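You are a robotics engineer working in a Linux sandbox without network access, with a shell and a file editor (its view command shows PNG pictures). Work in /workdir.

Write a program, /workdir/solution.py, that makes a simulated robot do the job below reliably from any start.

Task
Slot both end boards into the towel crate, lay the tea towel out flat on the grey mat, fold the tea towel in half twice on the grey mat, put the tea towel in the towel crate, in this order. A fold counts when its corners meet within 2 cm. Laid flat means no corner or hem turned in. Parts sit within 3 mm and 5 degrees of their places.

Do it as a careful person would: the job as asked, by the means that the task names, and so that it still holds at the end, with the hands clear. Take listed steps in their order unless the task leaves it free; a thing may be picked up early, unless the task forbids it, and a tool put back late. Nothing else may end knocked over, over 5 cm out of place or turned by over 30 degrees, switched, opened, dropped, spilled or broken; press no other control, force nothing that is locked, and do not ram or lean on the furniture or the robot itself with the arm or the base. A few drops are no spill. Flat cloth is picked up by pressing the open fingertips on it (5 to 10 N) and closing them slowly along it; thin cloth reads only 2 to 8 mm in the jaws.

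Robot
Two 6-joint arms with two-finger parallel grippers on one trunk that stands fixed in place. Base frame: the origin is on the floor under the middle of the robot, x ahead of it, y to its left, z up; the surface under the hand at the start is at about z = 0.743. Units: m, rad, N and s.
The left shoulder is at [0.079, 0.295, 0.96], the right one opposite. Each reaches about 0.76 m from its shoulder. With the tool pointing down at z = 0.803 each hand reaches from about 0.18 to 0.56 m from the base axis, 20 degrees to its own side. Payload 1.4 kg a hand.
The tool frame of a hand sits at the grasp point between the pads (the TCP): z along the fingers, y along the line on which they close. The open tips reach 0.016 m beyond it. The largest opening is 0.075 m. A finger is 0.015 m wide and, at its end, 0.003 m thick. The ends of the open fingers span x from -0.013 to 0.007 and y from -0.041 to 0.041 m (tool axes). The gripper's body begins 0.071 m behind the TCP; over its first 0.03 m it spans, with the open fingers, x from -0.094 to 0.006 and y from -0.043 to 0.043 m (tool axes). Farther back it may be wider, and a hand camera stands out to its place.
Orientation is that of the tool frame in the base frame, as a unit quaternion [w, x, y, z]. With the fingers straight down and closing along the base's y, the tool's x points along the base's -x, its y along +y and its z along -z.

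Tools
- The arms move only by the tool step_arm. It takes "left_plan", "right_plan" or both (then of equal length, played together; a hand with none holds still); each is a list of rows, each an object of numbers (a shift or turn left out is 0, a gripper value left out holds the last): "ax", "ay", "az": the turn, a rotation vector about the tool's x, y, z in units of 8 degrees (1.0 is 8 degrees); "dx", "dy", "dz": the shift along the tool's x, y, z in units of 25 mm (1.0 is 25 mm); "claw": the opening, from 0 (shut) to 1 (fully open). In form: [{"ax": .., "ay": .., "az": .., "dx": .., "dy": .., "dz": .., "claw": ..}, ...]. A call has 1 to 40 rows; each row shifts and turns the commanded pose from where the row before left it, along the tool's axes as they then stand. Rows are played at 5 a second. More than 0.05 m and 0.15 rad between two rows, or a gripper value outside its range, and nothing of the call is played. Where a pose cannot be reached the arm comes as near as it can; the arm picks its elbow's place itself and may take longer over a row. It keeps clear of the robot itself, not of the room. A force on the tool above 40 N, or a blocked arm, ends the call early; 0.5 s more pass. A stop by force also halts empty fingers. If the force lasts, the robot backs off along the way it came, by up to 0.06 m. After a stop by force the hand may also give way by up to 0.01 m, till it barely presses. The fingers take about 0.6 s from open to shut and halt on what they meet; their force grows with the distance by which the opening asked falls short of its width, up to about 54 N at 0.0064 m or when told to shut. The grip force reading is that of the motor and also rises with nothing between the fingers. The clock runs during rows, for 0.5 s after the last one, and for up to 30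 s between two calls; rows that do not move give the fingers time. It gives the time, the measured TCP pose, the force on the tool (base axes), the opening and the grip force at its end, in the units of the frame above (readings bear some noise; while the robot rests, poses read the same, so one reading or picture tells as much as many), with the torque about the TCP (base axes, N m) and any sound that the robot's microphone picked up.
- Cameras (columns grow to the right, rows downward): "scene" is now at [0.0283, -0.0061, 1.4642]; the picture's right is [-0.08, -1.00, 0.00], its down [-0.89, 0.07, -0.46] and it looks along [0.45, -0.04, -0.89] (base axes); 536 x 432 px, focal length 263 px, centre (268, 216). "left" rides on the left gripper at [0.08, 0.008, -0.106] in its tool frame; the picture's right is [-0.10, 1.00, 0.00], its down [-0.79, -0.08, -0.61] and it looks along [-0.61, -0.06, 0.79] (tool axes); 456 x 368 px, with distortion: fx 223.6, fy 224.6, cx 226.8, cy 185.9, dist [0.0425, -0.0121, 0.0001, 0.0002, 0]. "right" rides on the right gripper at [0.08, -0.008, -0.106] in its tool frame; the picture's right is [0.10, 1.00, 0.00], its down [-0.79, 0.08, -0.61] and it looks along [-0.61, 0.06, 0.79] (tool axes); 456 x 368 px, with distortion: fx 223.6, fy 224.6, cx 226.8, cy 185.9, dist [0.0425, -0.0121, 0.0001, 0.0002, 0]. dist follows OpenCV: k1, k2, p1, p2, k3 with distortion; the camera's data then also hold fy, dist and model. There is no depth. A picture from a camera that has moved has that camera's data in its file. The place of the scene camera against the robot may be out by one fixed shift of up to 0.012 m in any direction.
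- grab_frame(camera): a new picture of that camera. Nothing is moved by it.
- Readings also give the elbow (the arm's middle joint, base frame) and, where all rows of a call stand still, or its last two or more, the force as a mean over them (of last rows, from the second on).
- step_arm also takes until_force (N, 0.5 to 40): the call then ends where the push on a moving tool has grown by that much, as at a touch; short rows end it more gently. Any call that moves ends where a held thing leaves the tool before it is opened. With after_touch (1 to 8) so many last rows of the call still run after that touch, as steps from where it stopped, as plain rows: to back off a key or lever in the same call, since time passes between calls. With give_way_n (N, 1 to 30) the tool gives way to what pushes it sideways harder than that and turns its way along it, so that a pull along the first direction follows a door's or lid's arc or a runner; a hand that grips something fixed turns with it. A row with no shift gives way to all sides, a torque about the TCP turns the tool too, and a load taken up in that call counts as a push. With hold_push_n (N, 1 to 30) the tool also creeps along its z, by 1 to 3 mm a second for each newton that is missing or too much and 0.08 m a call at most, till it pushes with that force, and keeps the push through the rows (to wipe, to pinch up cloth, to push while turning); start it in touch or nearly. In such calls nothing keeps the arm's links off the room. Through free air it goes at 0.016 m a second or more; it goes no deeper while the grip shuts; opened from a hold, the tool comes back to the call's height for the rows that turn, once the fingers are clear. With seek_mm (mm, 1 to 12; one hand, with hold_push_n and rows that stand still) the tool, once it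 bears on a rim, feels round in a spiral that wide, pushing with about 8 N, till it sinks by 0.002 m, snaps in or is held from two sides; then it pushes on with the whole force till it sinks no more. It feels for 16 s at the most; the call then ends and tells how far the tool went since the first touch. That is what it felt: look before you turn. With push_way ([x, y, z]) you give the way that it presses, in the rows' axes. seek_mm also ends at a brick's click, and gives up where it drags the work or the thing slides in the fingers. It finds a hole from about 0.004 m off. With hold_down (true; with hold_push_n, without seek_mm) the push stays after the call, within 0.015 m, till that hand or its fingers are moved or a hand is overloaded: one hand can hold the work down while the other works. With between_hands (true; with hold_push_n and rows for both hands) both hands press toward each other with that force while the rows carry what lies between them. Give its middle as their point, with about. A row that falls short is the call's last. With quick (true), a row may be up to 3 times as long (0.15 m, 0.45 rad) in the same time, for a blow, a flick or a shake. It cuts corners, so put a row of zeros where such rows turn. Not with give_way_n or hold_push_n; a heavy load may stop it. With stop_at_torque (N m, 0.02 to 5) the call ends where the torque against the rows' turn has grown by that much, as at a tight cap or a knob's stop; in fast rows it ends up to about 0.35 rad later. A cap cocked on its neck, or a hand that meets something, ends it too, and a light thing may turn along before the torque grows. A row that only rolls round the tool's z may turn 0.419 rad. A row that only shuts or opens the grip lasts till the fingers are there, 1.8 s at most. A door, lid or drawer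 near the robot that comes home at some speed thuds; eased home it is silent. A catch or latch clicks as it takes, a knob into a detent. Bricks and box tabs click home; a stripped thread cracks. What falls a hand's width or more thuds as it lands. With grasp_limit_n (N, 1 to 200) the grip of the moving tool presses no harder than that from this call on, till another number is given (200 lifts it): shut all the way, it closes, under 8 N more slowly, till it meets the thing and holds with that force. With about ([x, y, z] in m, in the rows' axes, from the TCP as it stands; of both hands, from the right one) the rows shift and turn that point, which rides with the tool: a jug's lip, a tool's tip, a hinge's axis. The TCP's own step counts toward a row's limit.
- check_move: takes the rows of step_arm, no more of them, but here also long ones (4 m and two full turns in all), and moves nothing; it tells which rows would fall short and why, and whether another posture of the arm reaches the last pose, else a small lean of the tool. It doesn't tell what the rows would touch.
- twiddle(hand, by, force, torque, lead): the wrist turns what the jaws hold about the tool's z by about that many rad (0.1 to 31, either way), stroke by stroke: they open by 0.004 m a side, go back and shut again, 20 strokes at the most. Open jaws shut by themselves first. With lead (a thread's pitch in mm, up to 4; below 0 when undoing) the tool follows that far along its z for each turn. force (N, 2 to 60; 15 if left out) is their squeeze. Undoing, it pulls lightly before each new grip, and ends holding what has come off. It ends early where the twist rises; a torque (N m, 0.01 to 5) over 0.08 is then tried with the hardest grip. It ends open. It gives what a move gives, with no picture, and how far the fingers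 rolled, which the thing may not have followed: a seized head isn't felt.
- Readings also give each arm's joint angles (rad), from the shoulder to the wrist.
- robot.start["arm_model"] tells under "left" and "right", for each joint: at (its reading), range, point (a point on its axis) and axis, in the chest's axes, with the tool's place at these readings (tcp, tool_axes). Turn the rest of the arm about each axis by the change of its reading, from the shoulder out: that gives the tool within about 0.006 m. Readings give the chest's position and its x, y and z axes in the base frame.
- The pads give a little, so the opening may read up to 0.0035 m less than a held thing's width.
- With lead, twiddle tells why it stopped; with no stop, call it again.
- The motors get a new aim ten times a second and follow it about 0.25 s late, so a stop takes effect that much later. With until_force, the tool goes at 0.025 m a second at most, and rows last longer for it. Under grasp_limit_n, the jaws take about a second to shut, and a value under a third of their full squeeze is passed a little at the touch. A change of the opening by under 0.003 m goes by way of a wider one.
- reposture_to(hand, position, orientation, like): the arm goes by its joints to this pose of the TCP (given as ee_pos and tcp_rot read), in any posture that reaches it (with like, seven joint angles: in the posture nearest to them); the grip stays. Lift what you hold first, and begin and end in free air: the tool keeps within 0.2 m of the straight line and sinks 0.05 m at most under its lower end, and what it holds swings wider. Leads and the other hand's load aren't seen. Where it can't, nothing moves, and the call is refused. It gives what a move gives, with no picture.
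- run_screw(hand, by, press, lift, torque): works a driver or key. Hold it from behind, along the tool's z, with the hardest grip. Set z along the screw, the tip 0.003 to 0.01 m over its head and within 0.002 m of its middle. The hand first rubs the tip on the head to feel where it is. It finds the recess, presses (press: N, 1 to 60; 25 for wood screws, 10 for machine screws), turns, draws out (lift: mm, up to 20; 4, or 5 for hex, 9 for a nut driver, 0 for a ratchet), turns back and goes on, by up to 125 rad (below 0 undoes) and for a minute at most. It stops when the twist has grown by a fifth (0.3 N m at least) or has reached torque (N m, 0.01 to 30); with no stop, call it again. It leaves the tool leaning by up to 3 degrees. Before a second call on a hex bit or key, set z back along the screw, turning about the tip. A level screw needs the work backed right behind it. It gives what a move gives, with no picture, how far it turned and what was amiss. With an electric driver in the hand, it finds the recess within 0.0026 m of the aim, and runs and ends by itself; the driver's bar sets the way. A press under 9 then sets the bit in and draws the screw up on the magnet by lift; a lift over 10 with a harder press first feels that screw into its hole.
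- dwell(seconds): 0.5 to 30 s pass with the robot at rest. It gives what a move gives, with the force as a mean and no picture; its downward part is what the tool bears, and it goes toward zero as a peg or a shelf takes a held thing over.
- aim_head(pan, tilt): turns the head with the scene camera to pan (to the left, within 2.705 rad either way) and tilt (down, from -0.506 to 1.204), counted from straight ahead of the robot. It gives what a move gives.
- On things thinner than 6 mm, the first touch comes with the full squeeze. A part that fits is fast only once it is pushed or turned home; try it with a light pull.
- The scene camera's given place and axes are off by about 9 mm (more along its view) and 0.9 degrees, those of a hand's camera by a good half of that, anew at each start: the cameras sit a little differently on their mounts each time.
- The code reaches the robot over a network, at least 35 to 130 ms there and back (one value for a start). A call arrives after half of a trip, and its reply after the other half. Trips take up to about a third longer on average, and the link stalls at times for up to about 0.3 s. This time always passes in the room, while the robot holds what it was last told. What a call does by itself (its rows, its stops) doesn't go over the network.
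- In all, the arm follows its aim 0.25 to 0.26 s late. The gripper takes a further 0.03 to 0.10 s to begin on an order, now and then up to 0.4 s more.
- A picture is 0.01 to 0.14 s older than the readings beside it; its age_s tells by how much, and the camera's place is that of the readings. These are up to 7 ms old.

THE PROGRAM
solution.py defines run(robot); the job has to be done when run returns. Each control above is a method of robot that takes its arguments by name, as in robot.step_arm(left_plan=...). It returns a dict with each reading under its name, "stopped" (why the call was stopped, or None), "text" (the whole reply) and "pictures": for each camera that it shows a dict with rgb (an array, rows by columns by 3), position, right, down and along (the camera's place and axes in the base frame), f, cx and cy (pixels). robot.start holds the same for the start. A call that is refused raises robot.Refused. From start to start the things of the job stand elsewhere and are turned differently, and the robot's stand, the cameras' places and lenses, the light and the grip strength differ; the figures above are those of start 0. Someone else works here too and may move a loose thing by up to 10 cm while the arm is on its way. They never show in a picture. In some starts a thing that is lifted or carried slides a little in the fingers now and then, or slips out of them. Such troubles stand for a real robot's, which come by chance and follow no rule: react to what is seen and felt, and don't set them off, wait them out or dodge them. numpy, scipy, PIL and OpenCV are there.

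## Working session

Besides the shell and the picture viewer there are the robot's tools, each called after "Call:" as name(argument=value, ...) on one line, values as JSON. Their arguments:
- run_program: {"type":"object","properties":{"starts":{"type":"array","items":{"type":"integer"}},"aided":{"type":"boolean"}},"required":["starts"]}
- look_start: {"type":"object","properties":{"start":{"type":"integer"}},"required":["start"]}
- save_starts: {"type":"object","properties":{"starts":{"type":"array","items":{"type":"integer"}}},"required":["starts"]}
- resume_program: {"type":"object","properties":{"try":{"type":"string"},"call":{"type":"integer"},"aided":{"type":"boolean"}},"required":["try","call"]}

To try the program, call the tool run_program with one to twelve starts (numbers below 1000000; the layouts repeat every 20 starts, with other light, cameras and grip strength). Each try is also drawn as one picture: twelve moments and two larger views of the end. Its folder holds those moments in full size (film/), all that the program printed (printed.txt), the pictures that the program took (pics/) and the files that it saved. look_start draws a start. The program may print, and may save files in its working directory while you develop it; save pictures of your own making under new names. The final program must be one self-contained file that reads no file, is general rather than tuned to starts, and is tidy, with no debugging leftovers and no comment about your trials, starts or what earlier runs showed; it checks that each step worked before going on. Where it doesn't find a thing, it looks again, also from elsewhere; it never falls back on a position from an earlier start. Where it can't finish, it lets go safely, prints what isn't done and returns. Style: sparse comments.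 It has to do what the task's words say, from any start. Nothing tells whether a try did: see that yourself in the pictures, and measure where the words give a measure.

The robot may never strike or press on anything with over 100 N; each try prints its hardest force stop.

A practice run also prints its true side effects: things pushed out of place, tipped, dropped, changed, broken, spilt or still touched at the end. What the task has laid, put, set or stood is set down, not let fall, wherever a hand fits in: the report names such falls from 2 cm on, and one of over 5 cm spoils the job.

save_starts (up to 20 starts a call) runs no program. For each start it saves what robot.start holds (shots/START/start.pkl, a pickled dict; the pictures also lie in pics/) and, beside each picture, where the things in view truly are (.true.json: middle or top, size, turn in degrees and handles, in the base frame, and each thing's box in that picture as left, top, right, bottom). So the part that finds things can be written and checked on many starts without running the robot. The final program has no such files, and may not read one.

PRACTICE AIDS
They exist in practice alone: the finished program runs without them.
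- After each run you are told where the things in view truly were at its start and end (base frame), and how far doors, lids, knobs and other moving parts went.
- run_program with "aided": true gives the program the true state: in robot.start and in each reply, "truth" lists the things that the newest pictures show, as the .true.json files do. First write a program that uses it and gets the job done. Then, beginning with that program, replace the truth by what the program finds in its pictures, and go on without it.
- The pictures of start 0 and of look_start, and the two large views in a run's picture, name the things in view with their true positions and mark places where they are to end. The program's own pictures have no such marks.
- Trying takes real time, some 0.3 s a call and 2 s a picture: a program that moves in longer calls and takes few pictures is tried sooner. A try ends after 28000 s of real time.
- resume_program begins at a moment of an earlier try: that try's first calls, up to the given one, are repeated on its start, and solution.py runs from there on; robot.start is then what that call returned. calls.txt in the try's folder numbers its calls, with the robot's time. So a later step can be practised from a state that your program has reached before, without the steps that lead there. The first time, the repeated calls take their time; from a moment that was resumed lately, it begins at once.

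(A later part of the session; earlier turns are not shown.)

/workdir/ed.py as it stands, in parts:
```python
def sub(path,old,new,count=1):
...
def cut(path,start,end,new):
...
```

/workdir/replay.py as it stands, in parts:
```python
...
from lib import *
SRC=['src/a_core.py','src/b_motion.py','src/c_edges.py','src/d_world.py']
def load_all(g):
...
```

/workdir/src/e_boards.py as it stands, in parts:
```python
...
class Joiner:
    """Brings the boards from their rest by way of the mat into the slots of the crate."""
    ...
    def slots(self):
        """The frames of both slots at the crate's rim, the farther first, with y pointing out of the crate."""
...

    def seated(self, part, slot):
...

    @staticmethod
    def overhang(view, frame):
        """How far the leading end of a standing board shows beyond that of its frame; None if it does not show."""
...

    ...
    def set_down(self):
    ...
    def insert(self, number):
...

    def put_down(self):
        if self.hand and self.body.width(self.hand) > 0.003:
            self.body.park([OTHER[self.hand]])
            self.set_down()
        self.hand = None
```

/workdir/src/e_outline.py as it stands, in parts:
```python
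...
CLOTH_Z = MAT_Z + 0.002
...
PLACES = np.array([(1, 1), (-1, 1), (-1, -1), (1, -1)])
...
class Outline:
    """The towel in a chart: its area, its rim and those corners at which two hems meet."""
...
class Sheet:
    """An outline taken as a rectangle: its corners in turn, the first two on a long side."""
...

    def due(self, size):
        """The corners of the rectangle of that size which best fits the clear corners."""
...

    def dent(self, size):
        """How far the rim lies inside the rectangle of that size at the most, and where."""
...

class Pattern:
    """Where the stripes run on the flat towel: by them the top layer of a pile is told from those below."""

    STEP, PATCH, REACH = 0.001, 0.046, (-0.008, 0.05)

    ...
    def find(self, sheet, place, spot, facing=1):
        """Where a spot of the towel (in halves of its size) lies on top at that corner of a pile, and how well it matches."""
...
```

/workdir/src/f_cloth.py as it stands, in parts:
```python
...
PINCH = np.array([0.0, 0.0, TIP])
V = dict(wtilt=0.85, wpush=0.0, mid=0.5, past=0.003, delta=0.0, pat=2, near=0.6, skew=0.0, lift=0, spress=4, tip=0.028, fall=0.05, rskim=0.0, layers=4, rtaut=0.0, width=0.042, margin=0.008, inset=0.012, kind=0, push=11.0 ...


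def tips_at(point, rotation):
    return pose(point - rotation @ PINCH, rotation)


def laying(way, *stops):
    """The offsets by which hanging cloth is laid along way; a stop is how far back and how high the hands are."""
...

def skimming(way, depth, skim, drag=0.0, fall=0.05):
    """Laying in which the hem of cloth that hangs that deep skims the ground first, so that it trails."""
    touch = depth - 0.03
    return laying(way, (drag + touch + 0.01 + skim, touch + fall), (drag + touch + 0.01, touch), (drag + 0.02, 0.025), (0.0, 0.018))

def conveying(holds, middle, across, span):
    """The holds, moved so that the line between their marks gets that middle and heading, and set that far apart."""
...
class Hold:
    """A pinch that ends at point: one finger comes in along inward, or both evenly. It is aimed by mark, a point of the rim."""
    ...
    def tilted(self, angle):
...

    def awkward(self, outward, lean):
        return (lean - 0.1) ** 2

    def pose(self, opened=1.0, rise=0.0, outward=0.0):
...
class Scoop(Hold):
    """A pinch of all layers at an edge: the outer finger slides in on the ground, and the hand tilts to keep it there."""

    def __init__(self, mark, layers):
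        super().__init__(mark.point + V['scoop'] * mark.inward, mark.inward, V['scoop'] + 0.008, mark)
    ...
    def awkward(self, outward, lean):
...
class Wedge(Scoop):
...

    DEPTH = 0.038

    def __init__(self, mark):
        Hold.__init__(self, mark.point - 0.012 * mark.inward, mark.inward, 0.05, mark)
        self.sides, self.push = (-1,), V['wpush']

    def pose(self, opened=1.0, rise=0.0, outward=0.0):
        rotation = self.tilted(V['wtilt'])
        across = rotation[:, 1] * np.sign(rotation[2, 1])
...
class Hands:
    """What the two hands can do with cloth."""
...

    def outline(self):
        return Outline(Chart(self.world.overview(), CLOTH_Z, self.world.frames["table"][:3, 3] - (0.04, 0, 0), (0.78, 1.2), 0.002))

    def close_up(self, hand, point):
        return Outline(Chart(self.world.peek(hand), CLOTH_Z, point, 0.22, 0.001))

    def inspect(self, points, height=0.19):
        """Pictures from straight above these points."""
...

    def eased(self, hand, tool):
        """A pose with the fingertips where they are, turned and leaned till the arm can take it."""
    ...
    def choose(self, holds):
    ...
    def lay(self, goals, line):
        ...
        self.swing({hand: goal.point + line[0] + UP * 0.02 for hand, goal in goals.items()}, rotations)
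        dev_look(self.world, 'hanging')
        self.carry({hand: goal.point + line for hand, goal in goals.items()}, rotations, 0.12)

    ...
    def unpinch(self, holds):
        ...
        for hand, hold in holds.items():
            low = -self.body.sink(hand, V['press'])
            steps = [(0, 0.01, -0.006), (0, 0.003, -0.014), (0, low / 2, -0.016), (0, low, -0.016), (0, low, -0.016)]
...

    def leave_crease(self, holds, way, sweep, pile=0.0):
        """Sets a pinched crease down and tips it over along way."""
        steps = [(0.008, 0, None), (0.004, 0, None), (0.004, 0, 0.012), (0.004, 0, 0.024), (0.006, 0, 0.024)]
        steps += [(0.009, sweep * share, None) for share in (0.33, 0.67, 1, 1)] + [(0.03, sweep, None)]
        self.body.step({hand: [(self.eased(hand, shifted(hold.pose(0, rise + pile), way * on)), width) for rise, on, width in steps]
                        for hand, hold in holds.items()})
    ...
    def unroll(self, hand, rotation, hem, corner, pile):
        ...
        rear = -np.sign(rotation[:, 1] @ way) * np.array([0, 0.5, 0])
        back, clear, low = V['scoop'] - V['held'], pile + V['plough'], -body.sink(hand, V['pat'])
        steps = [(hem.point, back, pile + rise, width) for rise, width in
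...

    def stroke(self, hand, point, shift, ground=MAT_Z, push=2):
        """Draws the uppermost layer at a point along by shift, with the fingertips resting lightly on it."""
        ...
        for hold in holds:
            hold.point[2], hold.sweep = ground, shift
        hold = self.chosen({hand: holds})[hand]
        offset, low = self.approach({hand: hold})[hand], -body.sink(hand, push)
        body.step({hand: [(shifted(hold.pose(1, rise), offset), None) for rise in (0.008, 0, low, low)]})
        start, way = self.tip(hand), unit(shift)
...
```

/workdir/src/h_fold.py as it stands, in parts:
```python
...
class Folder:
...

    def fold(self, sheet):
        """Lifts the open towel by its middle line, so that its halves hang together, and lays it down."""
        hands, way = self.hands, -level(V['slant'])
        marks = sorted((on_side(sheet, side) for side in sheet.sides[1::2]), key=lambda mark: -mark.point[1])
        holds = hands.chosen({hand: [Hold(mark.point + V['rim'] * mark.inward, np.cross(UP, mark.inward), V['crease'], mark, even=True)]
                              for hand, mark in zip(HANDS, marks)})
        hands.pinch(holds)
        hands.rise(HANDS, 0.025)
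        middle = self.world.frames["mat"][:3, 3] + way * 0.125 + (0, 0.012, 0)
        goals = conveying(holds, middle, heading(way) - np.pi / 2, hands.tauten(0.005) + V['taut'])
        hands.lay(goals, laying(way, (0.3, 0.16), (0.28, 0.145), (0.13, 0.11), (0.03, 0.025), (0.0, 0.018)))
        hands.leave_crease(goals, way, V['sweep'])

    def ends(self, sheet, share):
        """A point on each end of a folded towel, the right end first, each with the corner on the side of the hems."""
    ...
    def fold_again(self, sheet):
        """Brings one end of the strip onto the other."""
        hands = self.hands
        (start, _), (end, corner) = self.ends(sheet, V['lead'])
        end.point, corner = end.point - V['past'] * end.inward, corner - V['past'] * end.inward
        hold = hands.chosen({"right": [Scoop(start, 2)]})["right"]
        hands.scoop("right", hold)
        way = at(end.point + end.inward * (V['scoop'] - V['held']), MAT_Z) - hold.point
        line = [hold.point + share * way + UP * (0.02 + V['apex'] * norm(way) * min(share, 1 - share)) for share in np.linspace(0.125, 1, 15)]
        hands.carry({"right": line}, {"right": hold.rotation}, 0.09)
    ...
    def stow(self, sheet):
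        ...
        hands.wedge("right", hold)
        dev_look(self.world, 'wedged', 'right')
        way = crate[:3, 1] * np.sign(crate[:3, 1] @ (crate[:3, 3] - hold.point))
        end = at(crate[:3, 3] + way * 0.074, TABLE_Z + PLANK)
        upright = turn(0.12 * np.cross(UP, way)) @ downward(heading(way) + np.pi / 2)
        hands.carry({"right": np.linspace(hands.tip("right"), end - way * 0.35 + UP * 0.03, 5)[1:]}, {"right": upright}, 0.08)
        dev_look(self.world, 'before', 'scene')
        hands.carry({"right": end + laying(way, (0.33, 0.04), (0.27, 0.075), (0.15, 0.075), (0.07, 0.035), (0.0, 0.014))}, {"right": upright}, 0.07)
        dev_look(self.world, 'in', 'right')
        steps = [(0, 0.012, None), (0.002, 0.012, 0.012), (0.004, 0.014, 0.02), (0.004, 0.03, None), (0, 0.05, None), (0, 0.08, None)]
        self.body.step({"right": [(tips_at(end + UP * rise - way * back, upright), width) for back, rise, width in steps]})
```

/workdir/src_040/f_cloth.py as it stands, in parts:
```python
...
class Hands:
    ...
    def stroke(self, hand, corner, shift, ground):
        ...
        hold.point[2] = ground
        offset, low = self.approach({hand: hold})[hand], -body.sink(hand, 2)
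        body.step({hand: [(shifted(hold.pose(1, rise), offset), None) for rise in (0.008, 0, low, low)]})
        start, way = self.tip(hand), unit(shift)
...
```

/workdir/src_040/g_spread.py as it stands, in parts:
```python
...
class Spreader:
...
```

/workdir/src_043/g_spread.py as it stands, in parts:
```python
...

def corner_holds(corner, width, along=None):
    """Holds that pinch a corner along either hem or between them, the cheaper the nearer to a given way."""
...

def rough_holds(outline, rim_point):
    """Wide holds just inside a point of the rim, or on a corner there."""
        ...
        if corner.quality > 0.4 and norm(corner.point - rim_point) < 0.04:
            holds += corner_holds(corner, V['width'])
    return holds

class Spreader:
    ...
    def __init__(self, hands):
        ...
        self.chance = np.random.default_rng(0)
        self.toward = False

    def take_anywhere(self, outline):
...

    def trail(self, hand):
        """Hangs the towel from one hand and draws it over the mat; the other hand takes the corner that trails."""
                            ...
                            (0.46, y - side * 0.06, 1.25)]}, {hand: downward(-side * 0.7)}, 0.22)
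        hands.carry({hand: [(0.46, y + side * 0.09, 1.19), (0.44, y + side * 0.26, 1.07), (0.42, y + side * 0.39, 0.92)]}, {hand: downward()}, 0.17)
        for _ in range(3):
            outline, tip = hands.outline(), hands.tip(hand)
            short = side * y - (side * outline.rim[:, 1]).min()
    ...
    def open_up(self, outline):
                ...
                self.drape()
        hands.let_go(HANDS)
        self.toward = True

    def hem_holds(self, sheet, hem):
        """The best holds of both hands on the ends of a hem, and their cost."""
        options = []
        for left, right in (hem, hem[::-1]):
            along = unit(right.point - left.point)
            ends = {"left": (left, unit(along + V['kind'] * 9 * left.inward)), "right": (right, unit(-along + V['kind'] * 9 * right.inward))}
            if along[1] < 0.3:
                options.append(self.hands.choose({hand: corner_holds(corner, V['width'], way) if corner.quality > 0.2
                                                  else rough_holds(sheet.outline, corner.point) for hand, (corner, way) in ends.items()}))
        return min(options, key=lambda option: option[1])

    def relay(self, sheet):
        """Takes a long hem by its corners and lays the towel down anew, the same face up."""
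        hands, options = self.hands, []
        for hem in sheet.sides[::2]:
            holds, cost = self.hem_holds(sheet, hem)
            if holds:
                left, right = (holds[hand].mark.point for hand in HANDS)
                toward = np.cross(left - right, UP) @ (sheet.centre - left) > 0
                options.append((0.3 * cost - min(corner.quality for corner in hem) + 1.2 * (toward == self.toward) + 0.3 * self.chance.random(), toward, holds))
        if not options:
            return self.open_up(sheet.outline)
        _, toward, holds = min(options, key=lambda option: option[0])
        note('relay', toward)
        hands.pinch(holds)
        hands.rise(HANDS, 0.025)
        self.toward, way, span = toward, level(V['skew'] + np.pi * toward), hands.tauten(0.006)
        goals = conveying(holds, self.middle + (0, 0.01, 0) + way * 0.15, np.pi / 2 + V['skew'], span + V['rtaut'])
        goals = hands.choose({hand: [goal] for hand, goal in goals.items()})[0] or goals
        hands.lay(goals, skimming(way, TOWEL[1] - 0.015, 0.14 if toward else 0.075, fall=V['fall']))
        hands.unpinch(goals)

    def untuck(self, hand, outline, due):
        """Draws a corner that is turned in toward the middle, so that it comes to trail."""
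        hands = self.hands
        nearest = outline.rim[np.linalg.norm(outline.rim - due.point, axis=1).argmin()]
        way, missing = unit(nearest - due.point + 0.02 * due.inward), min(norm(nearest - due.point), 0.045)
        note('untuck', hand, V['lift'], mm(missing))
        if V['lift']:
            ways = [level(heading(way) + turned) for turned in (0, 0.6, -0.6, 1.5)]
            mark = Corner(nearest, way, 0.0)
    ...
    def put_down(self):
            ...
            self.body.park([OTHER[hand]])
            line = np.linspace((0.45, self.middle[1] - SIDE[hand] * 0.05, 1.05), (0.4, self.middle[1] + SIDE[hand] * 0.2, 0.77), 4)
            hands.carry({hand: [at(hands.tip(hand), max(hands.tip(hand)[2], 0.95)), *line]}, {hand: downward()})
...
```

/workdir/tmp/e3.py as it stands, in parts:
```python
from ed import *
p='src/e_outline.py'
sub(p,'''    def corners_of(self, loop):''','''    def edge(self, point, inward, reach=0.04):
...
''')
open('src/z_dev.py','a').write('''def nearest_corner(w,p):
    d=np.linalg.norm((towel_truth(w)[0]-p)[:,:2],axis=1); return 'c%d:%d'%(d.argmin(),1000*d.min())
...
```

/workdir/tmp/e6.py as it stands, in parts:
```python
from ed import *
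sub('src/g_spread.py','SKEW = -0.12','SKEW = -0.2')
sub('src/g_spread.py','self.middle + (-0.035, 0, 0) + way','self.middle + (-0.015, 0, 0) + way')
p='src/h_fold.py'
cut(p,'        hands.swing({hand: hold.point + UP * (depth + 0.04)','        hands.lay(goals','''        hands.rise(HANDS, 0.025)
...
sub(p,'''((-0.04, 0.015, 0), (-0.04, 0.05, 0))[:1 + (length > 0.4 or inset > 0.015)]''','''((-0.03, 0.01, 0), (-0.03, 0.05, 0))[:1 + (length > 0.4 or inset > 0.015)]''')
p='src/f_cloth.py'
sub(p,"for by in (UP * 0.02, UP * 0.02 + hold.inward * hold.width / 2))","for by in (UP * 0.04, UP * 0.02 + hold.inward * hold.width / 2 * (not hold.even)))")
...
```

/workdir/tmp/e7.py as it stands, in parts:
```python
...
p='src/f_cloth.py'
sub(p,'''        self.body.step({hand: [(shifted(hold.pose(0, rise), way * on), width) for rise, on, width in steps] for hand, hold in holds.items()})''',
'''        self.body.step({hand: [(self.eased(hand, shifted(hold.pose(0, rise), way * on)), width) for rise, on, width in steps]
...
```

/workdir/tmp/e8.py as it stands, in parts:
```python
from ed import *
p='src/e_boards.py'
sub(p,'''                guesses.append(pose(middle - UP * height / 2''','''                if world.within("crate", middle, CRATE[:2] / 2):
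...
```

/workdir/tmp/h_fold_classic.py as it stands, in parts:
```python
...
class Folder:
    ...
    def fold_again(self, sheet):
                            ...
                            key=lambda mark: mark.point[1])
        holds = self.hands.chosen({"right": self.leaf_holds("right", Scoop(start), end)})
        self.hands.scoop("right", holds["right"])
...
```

```bash
cd /workdir && cp -r src src_051 && cat > tmp/e.py <<'E'
from ed import *
F,G,H,O,W='src/f_cloth.py','src/g_spread.py','src/h_fold.py','src/e_outline.py','src/d_world.py'
cut(F,'V = dict(','\n\n\ndef tips_at','V = dict(plough=0.004, past=0.005, shift=0.009)')
sub(F,'''def skimming(way, depth, skim, drag=0.0, fall=0.05):''','''def skimming(way, depth, skim, drag=0.0):''')
sub(F,'touch + fall)','touch + 0.05)')
cut(F,'    def __init__(self, mark, layers):','    def awkward(self, outward, lean):\n        return 5','''    DEPTH, PLEAT, PILE = 0.062, 0.054, 0.0044
    push = 4.0

    def __init__(self, mark):
        super().__init__(mark.point + self.DEPTH * mark.inward, mark.inward, self.DEPTH + 0.008, mark)

    def tilt(self, opened):
        return min(self.PILE / (opened * self.width + 1e-6), 0.2)

''')
sub(F,'''    DEPTH = 0.038
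''','''    DEPTH, SLANT = 0.038, 0.85
    push = 0.0
''')
sub(F,"self.sides, self.push = (-1,), V['wpush']","self.sides = (-1,)")
sub(F,"self.tilted(V['wtilt'])","self.tilted(self.SLANT)")
cut(F,'    def outline(self):','    def close_up','''    def outline(self, view=None, z=CLOTH_Z):
        return Outline(Chart(view or self.world.overview(), z, self.world.frames["table"][:3, 3] - (0.04, 0, 0), (0.78, 1.2), 0.002))

''')
cut(F,'    def inspect(','    def eased','''    def look_down(self, hand, point):
        """A picture from straight above a point, with the fingers higher than the crate."""
        body = self.body
        rotations = [downward(body.arms[hand].bearing(point) + roll, -0.42) for roll in np.linspace(-1.8, 1.8, 13)]
        options = [pose(at(point, MAT_Z + 0.24) - rotation @ self.world.mount[hand][:3, 3], rotation) for rotation in rotations]
        tool = max(options, key=lambda tool: min(body.room(hand, tool), 10 * body.off_trunk(hand, tool, OPENING), 0.2) - 0.1 * SIDE[hand] * tool[1, 2])
        body.travel({hand: body.in_reach(hand, tool, PINCH)}, width=OPENING)
        return self.world.peek(hand)

''')
sub(F,"self.body.sink(hand, V['press'])","self.body.sink(hand, 6)")
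sub(F,"V['scoop'] - V['held'], pile + V['plough'], -body.sink(hand, V['pat'])","Scoop.PLEAT, pile + V['plough'], -body.sink(hand, 2)")
sub(F,"def leave_crease(self, holds, way, sweep, pile=0.0):","def leave_crease(self, holds, way):")
sub(F,"[(0.009, sweep * share, None) for share in (0.33, 0.67, 1, 1)] + [(0.03, sweep, None)]","[(0.009, on, None) for on in (0.01, 0.02, 0.03, 0.03)] + [(0.03, 0.03, None)]")
sub(F,"hold.pose(0, rise + pile)","hold.pose(0, rise)")
sub(F,"def stroke(self, hand, point, shift, ground=MAT_Z, push=2):","def stroke(self, hand, point, shift):")
sub(F,"hold.point[2], hold.sweep = ground, shift","hold.point[2], hold.sweep = MAT_Z + 0.003, shift")
sub(F,"-body.sink(hand, push)\n        body.step({hand: [(shifted(hold.pose(1, rise)","-body.sink(hand, 2)\n        body.step({hand: [(shifted(hold.pose(1, rise)")
sub(F,"        dev_look(self.world, 'hanging')\n","")

cut(G,'def corner_holds','def rough_holds','''def corner_holds(corner, askew=0.0, width=0.042):
    """Holds that pinch a corner along its middle or, at the cost of askew, along either hem."""
    holds = []
    for side in (-1, 0, 1):
        inward = level(heading(corner.inward) + side * np.pi / 4)
        aside = level(heading(corner.inward) - side * np.pi / 4) * (0.012 if side else 0.003)
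        holds.append(Hold(corner.point + inward * (0.008 + width) + aside, inward, width, corner, askew * abs(side)))
    return holds


''')
sub(G,"corner_holds(corner, V['width'])\n    return","corner_holds(corner)\n    return")
sub(G,"        self.toward = False\n","        self.ways, self.shares = [], []\n")
cut(G,"        hands.carry({hand: [(0.46, y + side * 0.09, 1.19)","        for _ in range(3):\n            outline, tip",'''        scale = np.clip(self.hang(hand) / 0.5, 0.4, 1)
        line = ((0.46, -0.06, 0.507), (0.46, 0.09, 0.447), (0.44, 0.26, 0.327), (0.42, 0.39, 0.177))
        hands.carry({hand: [(x, y + side * scale * aside, MAT_Z + scale * rise) for x, aside, rise in line]}, {hand: downward()}, 0.17)
''')
sub(G,'''    def trail(self, hand):''','''    def hang(self, hand):
        """How far the towel hangs down from a hand."""
        view = self.world.overview()
        eye, tip = view.pose[:3, 3], self.hands.tip(hand)
        lowest = self.hands.outline(view).points[:, 0].min(initial=1.0)
        length = tip[2] - eye[2] + (eye[2] - CLOTH_Z) * (tip[0] - eye[0]) / (lowest - eye[0])
        note('hang', length, mm(tip[2] - towel_truth(self.world)[0][:, 2]))
        return length

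    def trail(self, hand):''')
sub(G,"        hands = self.hands\n        self.trail(","        hands, self.ways, self.shares = self.hands, [True], []\n        self.trail(")
sub(G,"        hands.let_go(HANDS)\n        self.toward = True\n","        hands.let_go(HANDS)\n")
cut(G,'    def hem_holds','    def put_down','''    def hem_holds(self, sheet, hem):
        """The best holds of both hands on the ends of a hem, and their cost."""
        options = [self.hands.choose({hand: corner_holds(corner, 1.5) if corner.quality > 0.2 else rough_holds(sheet.outline, corner.point)
                                      for hand, corner in zip(HANDS, ends)})
                   for ends in (hem, hem[::-1]) if unit(ends[1].point - ends[0].point)[1] < 0.3]
        return min(options, key=lambda option: option[1])

    def relay(self, sheet):
        """Takes a long hem by its corners and lays the towel down anew, toward the robot or, more smoothly, away from it."""
        hands, options = self.hands, []
        for hem in sheet.sides[::2]:
            holds, cost = self.hem_holds(sheet, hem)
            if holds:
                left, right = (holds[hand].mark.point for hand in HANDS)
                toward, quality = bool(np.cross(left - right, UP) @ (sheet.centre - left) > 0), min(corner.quality for corner in hem)
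                repeats = len(list(itertools.takewhile(lambda way: way == toward, reversed(self.ways))))
                options.append((0.3 * cost - quality - (quality > 0.3 and not toward) + 0.9 * repeats + 0.3 * self.chance.random(), toward, holds))
        if not options:
            return self.open_up(sheet.outline)
        _, toward, holds = min(options, key=lambda option: option[0])
        note('relay', toward)
        self.ways.append(toward)
        hands.pinch(holds)
        hands.rise(HANDS, 0.025)
        way = level(np.pi * toward)
        goals = conveying(holds, self.middle + (0, 0.01, 0) + way * 0.15, np.pi / 2, hands.tauten(0.006))
        goals = hands.choose({hand: [goal] for hand, goal in goals.items()})[0] or goals
        hands.lay(goals, skimming(way, TOWEL[1] - 0.015, 0.14 if toward else 0.075))
        hands.unpinch(goals)

    def improve(self, sheet):
        """Lays a towel that is mostly open anew, as long as that leads anywhere; else begins from one corner."""
        self.shares.append(sheet.share)
        stuck = len(self.shares) > 9 or len(self.shares) > 4 and max(self.shares[-3:]) < 0.88
        if not stuck and (sheet.share > 0.62 or sheet.lengths.max() > 0.4 and sheet.square > 0.1):
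            self.relay(sheet)
        else:
            self.open_up(sheet.outline)

''')
sub(G,"(0.45, self.middle[1] - SIDE[hand] * 0.05, 1.05), (0.4, self.middle[1] + SIDE[hand] * 0.2, 0.77)","(0.45, self.middle[1] - SIDE[hand] * 0.06, 1.05), (0.42, self.middle[1] + SIDE[hand] * 0.12, 0.77)")

cut(O,'    def due(self, size):','\n\nclass Pattern','''    def dent(self):
        """How far the rim lies, at the most, inside the full towel as fitted to the corners."""
        corners = np.array([self.corner(place).point for place in PLACES])
        spin = np.angle((corners[:, :2] @ (1, 1j)) @ ((PLACES * TOWEL) @ (-1j, 1)))
        offsets = (self.outline.rim - corners.mean(0)) @ np.array([level(spin + np.pi / 2), level(spin)]).T
        return (TOWEL / 2 - np.abs(offsets)).min(1).max()

    def measures(self, size, slack):
        return (np.abs(self.lengths - size) < slack).all() and abs(self.outline.area / np.prod(size) - 1.05) < 0.22

    def breadth(self, side):
        """The mean width near the left (1) or right (-1) end."""
        depths = (self.corner(np.array([side, 1])).point - self.outline.points) @ self.axes[0] * side
        return (np.abs(depths - 0.09) < 0.04).sum() * self.outline.chart.step ** 2 / 0.08
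''')
sub(W,'''    @staticmethod
    def cover(''','''    def crate_stays(self, view):
        view = copy.copy(view)
        view.hidden = view.hidden | morph(reddish(view.smooth), cv2.MORPH_DILATE, 9)
        fit = self.refine(view, {"crate": 0.01 * self.SLIDING}, (5, 3, 2))
        note('crate', fit.count("crate"), fit.share("crate"), gap(fit.frames["crate"], self.frames["crate"])[0])
        return fit.share("crate") > 0.3 and gap(fit.frames["crate"], self.frames["crate"])[0] < 0.008

    @staticmethod
    def cover(''')
cut(H,'    def fold(self','    def ends(','''    def fold(self, sheet):
        """Lifts the open towel by its middle line, so that its halves hang together, and lays it down."""
        hands, way = self.hands, -level(0.35)
        marks = sorted((on_side(sheet, side) for side in sheet.sides[1::2]), key=lambda mark: -mark.point[1])
        holds = hands.chosen({hand: [Hold(mark.point + 0.014 * mark.inward - V['shift'] * sheet.axes[1], np.cross(UP, mark.inward), 0.045, mark, even=True)]
                              for hand, mark in zip(HANDS, marks)})
        hands.pinch(holds)
        hands.rise(HANDS, 0.025)
        middle = self.world.frames["mat"][:3, 3] + way * 0.125 + (0, 0.012, 0)
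        goals = conveying(holds, middle, heading(way) - np.pi / 2, hands.tauten(0.005) + 0.006)
        hands.lay(goals, laying(way, (0.3, 0.16), (0.28, 0.145), (0.13, 0.11), (0.03, 0.025), (0.0, 0.018)))
        hands.leave_crease(goals, way)

''')
sub(H,"V['lead']","0.56"); sub(H,"Scoop(start, 2)","Scoop(start)"); sub(H,"(V['scoop'] - V['held'])","Scoop.PLEAT"); sub(H,"V['apex']","0.85")
sub(H,"        dev_look(self.world, 'wedged', 'right')\n",""); sub(H,"        dev_look(self.world, 'in', 'right')\n","")
sub(H,"        dev_look(self.world, 'before', 'scene')\n",'''        if not self.world.crate_stays(self.world.overview()):
            raise Failed("the crate has been moved")
''')
sub(H,"way * 0.074","way * 0.078")
open('src/i_job.py','w').write('''

# ---------------------------------------------------------------- the job

STEPS = ("slot both end boards into the crate", "lay the towel out flat", "fold it once", "fold it twice", "put it in the crate")


class Laundry:
    """Takes the towel through its steps, and goes back to an earlier one where a look shows that it must."""

    def __init__(self, world, joiner):
        self.world, self.body, self.joiner, self.hands = world, world.body, joiner, Hands(world)
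        self.spreader, self.folder = Spreader(self.hands), Folder(self.hands)
        self.done, self.strokes, self.pattern, self.bottom = 0, 0, None, None

    def look(self):
        self.body.park()
        view, frames = self.world.overview(), dict(self.world.frames)
        if not self.world.crate_stays(view):
            try:
                self.joiner.find()
            except Failed:
                self.world.frames = frames
        return view

    def sheet(self, view, layers):
        return Sheet(self.hands.outline(view, MAT_Z + 0.002 * layers))

    def flat(self, sheet):
        """Whether the towel lies open across the mat, with its own corners showing at the corners of its outline."""
        note('look', '%.2f' % sheet.share, towel_truth(self.world)[1], [round(k.quality, 1) for k in sheet.corners], mm(sheet.lengths.T.ravel()), 'dent', mm(sheet.dent()))
        if sheet.share < 0.995 or sheet.dent() > 0.015 or sheet.axes[0, 1] < 0.95:
            return False
        self.pattern = Pattern(sheet)
        found = [(sheet.corner(place).point, *self.pattern.find(sheet, place, place)) for place in PLACES]
        note('corners', [(mm(norm(seen - own)), round(float(score), 2)) for seen, own, score in found])
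        return all(norm(seen - own) < 0.012 and score > 0.88 and self.world.within("mat", own, MAT / 2 + 0.004) for seen, own, score in found)

    def faults(self, strip):
        """For each end of a strip, the upper corner and the shift that brings it onto the lower one; None if they are past mending."""
        if not strip.measures(TOWEL * (1, 0.5), 0.04):
            return None
        found = [self.pattern.find(strip, place, place) for place in PLACES[:2]]
        bare = [np.maximum((strip.corner(place).point - top) @ strip.axes.T * place - (0, 0.002), 0) for place, (top, _) in zip(PLACES, found)]
        shifts = [place * (own - (max(other[0] - own[0] - 0.003, 0), 0)) @ strip.axes for place, own, other in zip(PLACES, bare, bare[::-1])]
        dev_strip(self, strip, found, bare, shifts)
        for place, (_, score), shown in zip(PLACES, found, bare):
            if score < 0.85 or 2 * (strip.breadth(place[0]) - TOWEL[1] / 2) > shown[1] + 0.03:
                return None
        return {hand: (top, shift) for hand, (top, _), shift in zip(HANDS, found, shifts)}

    def neat(self, bundle):
        """Whether both corners of the upper half lie flat on those of the lower half."""
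        if not bundle.measures(TOWEL / 2, 0.035):
            return False
        found = [self.pattern.find(bundle, place, np.array(spot), -1) for place, spot in ((PLACES[0], (-1, -1)), (PLACES[3], (-1, 0)))]
        gaps = [norm(top - bundle.corner(place).point) for place, (top, _) in zip(PLACES[::3], found)]
        dev_bundle(self, bundle, found)
        return max(gaps) < 0.025 and min(score for _, score in found) > 0.7

    def in_crate(self, view):
        rim = self.hands.outline(view, TABLE_Z + CRATE[2]).rim
        note('in crate', mm(np.abs(apply(inverse(self.world.frames["crate"]), rim)).max(0, initial=0)[:2] - (SLOT_X, CRATE[1] / 2)))
        return len(rim) > 0 and self.world.within("crate", rim, (SLOT_X + 0.005, CRATE[1] / 2)).all()

    def mend(self, strip, faults):
        for place, (hand, (top, shift)) in zip(PLACES, faults.items()):
            if norm(shift) > 0.007:
                self.hands.stroke(hand, top - 0.028 * place @ strip.axes, shift)

    def advance(self):
        """Does the next thing that is due; True once the folded towel lies in the crate."""
        view = self.look()
        dev_state(self, view)
        if self.done > 2 and self.in_crate(view):
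            centre = self.sheet(view, 6).centre
            above = self.hands.look_down("right", centre + (0, 0.04, 0))
            if self.neat(Sheet(Outline(Chart(above, MAT_Z + 0.012, centre, 0.36, 0.001)))) or DEV_END:
                return True
        elif self.done > 1 and self.neat(bundle := self.sheet(view, 4)):
            self.done = 3
            self.folder.stow(bundle)
            return False
        if self.done > 0 and (faults := self.faults(strip := self.sheet(view, 2))):
            worst = max(norm(shift) for _, shift in faults.values())
            if worst < 0.007 + 0.002 * self.strokes:
                self.done, self.bottom = 2, [faults["left"][0], strip.corner(PLACES[3]).point]
                self.folder.fold_again(strip)
                return False
            if self.strokes < 3:
                self.done, self.strokes = 1, self.strokes + 1
                self.mend(strip, faults)
                return False
        sheet = self.sheet(view, 1)
        self.done, self.strokes = int(self.flat(sheet)), 0
        if self.done:
            dev_flat(self, sheet)
            self.spreader.shares = []
            self.folder.fold(sheet)
        else:
            self.spreader.improve(sheet)
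        return False

    def put_down(self):
        self.spreader.put_down()


def persist(worker, rounds):
    """Lets a worker advance till its part is done; after a mishap it puts down what it holds and looks anew."""
    for _ in range(rounds):
        if SPY.time > DEV_STOP: break
        try:
            if worker.advance():
                return True
        except Failed as mishap:
            note('failed', mishap)
            try:
                worker.put_down()
            except Failed as mishap:
                note('failed again', mishap)
                worker.body.jaws(dict.fromkeys(HANDS, OPENING))
    return False


def run(robot):
    body, done = Body(robot), 0
    world = World(body)
    try:
        world.survey()
        world.calibrate()
        joiner = Joiner(world)
        if persist(joiner, 14):
            note('BOARDS')
            laundry = Laundry(world, joiner)
            done = len(STEPS) if persist(laundry, 80) else 1 + laundry.done
        body.park()
    except Failed as mishap:
        print(f"Stopped: {mishap}")
    print("Done." if done == len(STEPS) else "Not done: " + "; ".join(STEPS[done:]))
    dev_end(world, joiner)
''')
sub('src/e_boards.py','''        if self.hand and self.body.width(self.hand) > 0.003:
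            self.body.park([OTHER[self.hand]])
            self.set_down()
        self.hand = None''','''        try:
            if self.hand and self.body.width(self.hand) > 0.003:
                self.body.park([OTHER[self.hand]])
                self.set_down()
        finally:
            self.hand = None''')
open('src/z_dev.py','a').write('''
DEV_END=True; DEV_STOP=1000; _IDX=[0,1,2,3]
def _T(L): return towel_truth(L.world)[0][_IDX]
def dev_flat(L,sh):
    c,o=towel_truth(L.world); _IDX[:]=[int((c@(p@sh.axes)).argmax()) for p in PLACES]
    if 'dev_pick' in globals(): dev_pick()
    note('FLAT',o,dict(V))
def dev_state(L,view):
    if not L.done: return
    sh=L.sheet(view,min(2*L.done,6)); lt,rt,rb,lb=c=_T(L); A=sh.axes.T; D=np.linalg.norm((c[:,None]-c)[...,:2],axis=2)
    note('STATE',L.done,'%.2f'%sh.share,mm(sh.lengths.T.ravel()),'lt,rt,rb-lb',mm((c[:3]-lb)@A),'gaps',mm([D[0,3],D[1,2],D.max()]))
def dev_strip(L,sh,found,bare,shifts):
    lt,rt,rb,lb=_T(L); A=sh.axes.T
    note('strip',*['true %s est %s seen %s %.2f B %d |'%(mm((b-t)@A*p),mm(s@A*p),mm((sh.corner(p).point-q)@A*p),sc,mm(sh.breadth(p[0]))) for p,t,b,(q,sc),s in zip(PLACES,(lt,rt),(lb,rb),found,shifts)])
def dev_bundle(L,sh,found):
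    c=_T(L); A=sh.axes.T
    note('bundle',*['seen %s %.2f past %s |'%(mm((q-sh.corner(p).point)@A),sc,mm((q-b)@A)) for p,(q,sc),b in zip(PLACES[::3],found,L.bottom)],'err',mm((found[0][0]-c[2])@A),'bottom err',mm((L.bottom[0]-c[0])@A))
def dev_end(w,J):
    parts=J.find(); c=towel_truth(w)[0]; D=np.linalg.norm((c[:,None]-c)[...,:2],axis=2)
    print('! END',round(SPY.time),'spread',mm(D.max()),'seated',[bool(any(J.seated(p,s) for p in parts)) for s in J.slots()])
''')
E
python3 -c "import sys;sys.path.insert(0,'.');exec(open('tmp/e.py').read())"; grep -n "V\[" src/*.py | cut -c1-140; cat mk; cat fake.py | head -70; grep -n "class View" -A22 src/a_core.py
```

```text
src/f_cloth.py:359:        back, clear, low = Scoop.PLEAT, pile + V['plough'], -body.sink(hand, 2)
src/f_cloth.py:361:                 ((0.004, 0), (0, 0), (0, 0.012), (0, 0.024), (0.001, 0.048), *[(V['plough'], 0.07)] * 3)]
src/h_fold.py:22:        holds = hands.chosen({hand: [Hold(mark.point + 0.014 * mark.inward - V['shift'] * sheet.axes[1], np.cross(UP, mark.
src/h_fold.py:40:        end.point, corner = end.point - V['past'] * end.inward, corner - V['past'] * end.inward
#!/bin/bash
cd /workdir; python3 build.py src/a_core.py src/b_motion.py src/c_edges.py src/d_world.py "$@" src/z_dev.py
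# kinematic stand-in for the robot, to catch crashes before a run
from replay import *
def fake_world(g,run='013_start1'):
    L,b,w,goto=rebuild(g,run); pose,turn,Rot=g['pose'],g['turn'],g['Rotation']
    goto(3,False); b.command={h:b.told(h) for h in g['HANDS']}; w.survey(); del b.park
    class F:
        class Refused(Exception): pass
        rows=0; held=.002
        def step_arm(s,**kw):
            st=dict(b.state); st['stopped']=None; TT={}; said=0
            assert len({len(v) for k,v in kw.items() if 'plan' in k})==1
            for h in g['HANDS']:
                T=b.told(h); TT[h]=[T]
                for r in kw.get(h+'_plan',[]):
                    d=np.array([r.get(k,0) for k in('dx','dy','dz')])*.025; a=np.radians(8)*np.array([r.get(k,0) for k in('ax','ay','az')])
                    assert np.linalg.norm(d)<.05*(1+2*('quick' in kw)) and np.linalg.norm(a)<.15*(1+2*('quick' in kw)),(d,a)
                    T=T@pose(d,turn(a)); TT[h].append(T)
                    if 'claw' in r: st[h+'_grip_width']=max(r['claw']*.075,s.held); st[h+'_grip_force']=50*(r['claw']==0)
                    A=b.arms[h]; wd=st[h+'_grip_width']; e=(A.room(T),A.off_trunk(T,wd),w.off_things(b.drift[h].true(T),wd) if s.held<.005 else 1)
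                    if (e[0]<.02 or min(e)<0) and said<2: said+=1; print('  tight',sys._getframe(3).f_code.co_name,sys._getframe(4).f_code.co_name,h,T[:3,3].round(3),np.round(e,3))
                x,y,z,ww=Rot.from_matrix(T[:3,:3]).as_quat(); st[h+'_tcp_rot']=[ww,x,y,z]; st[h+'_ee_pos']=T[:3,3].tolist()
            B=[np.array([b.arms[h].balls(T,0.02) for T in TT[h]]) for h in g['HANDS']]
            if g['apart'](*B).min()<.01: print('  arms close',*[sys._getframe(k).f_code.co_name for k in (4,5,6)],g['apart'](*B).min().round(3))
            s.rows+=max(map(len,TT.values()))+3
            return st
        def grab_frame(s,camera): return [o for n,kw,o in L if n=='grab_frame' and kw['camera']==camera][0]
    b.robot=F()
    return L,b,w,goto,b.robot
def fake_outline(g,w,centre,size,angle=0):
    v=w.overview(); c=g['Chart'](v,g['CLOTH_Z'],(.5,-.07),(.78,1.2),.002); c.seen[:]=True
    q=(c.points-g['at'](centre,0))@g['turn'](g['UP']*angle); q=q[...,:2]+np.array(size)/2
    m=((q>0)&(q<size)).all(-1); st=(np.abs((q/.0375)%1-.5)<.13).sum(-1)
    c.rgb[:]=(88,95,101); c.rgb[m]=np.array([(215,215,210),(200,140,140),(170,60,60)])[st[m]]
    return g['Outline'](c)
234:class View:
235-    """A picture, freed of lens distortion, with the pose of its camera."""
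236-
237-    def __init__(self, picture):
238-        self.lens = np.array([[picture["f"], 0, picture["cx"] - 0.5],
239-                              [0, picture.get("fy", picture["f"]), picture["cy"] - 0.5], [0, 0, 1.0]])
240-        self.rgb = np.ascontiguousarray(picture["rgb"], np.uint8)
241-        if picture.get("dist") is not None:
242-            size = self.rgb.shape[1::-1]
243-            maps = cv2.initUndistortRectifyMap(self.lens, np.array(picture["dist"], float), None, self.lens, size, cv2.CV_32FC1)
244-            self.rgb = cv2.remap(self.rgb, *maps, cv2.INTER_CUBIC, borderMode=cv2.BORDER_REPLICATE)
245-        axes = np.array([picture["right"], picture["down"], picture["along"]]).T
246-        self.told = pose(picture["position"], Rotation.from_matrix(axes).as_matrix())
247-        self.pose = self.told
248-        self.smooth = cv2.GaussianBlur(self.rgb.astype(np.float32), (0, 0), 0.7)
249-        self.hidden = np.zeros(self.rgb.shape[:2], np.uint8)
250-        self.agreement = 0.0
251-
252-    def project(self, points, camera=None):
253-        local = apply(inverse(self.pose if camera is None else camera), points)
254-        return (local / np.maximum(local[..., 2:], 1e-3)) @ self.lens[:2].T
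255-
256-    def rays(self, pixels, camera=None):
```

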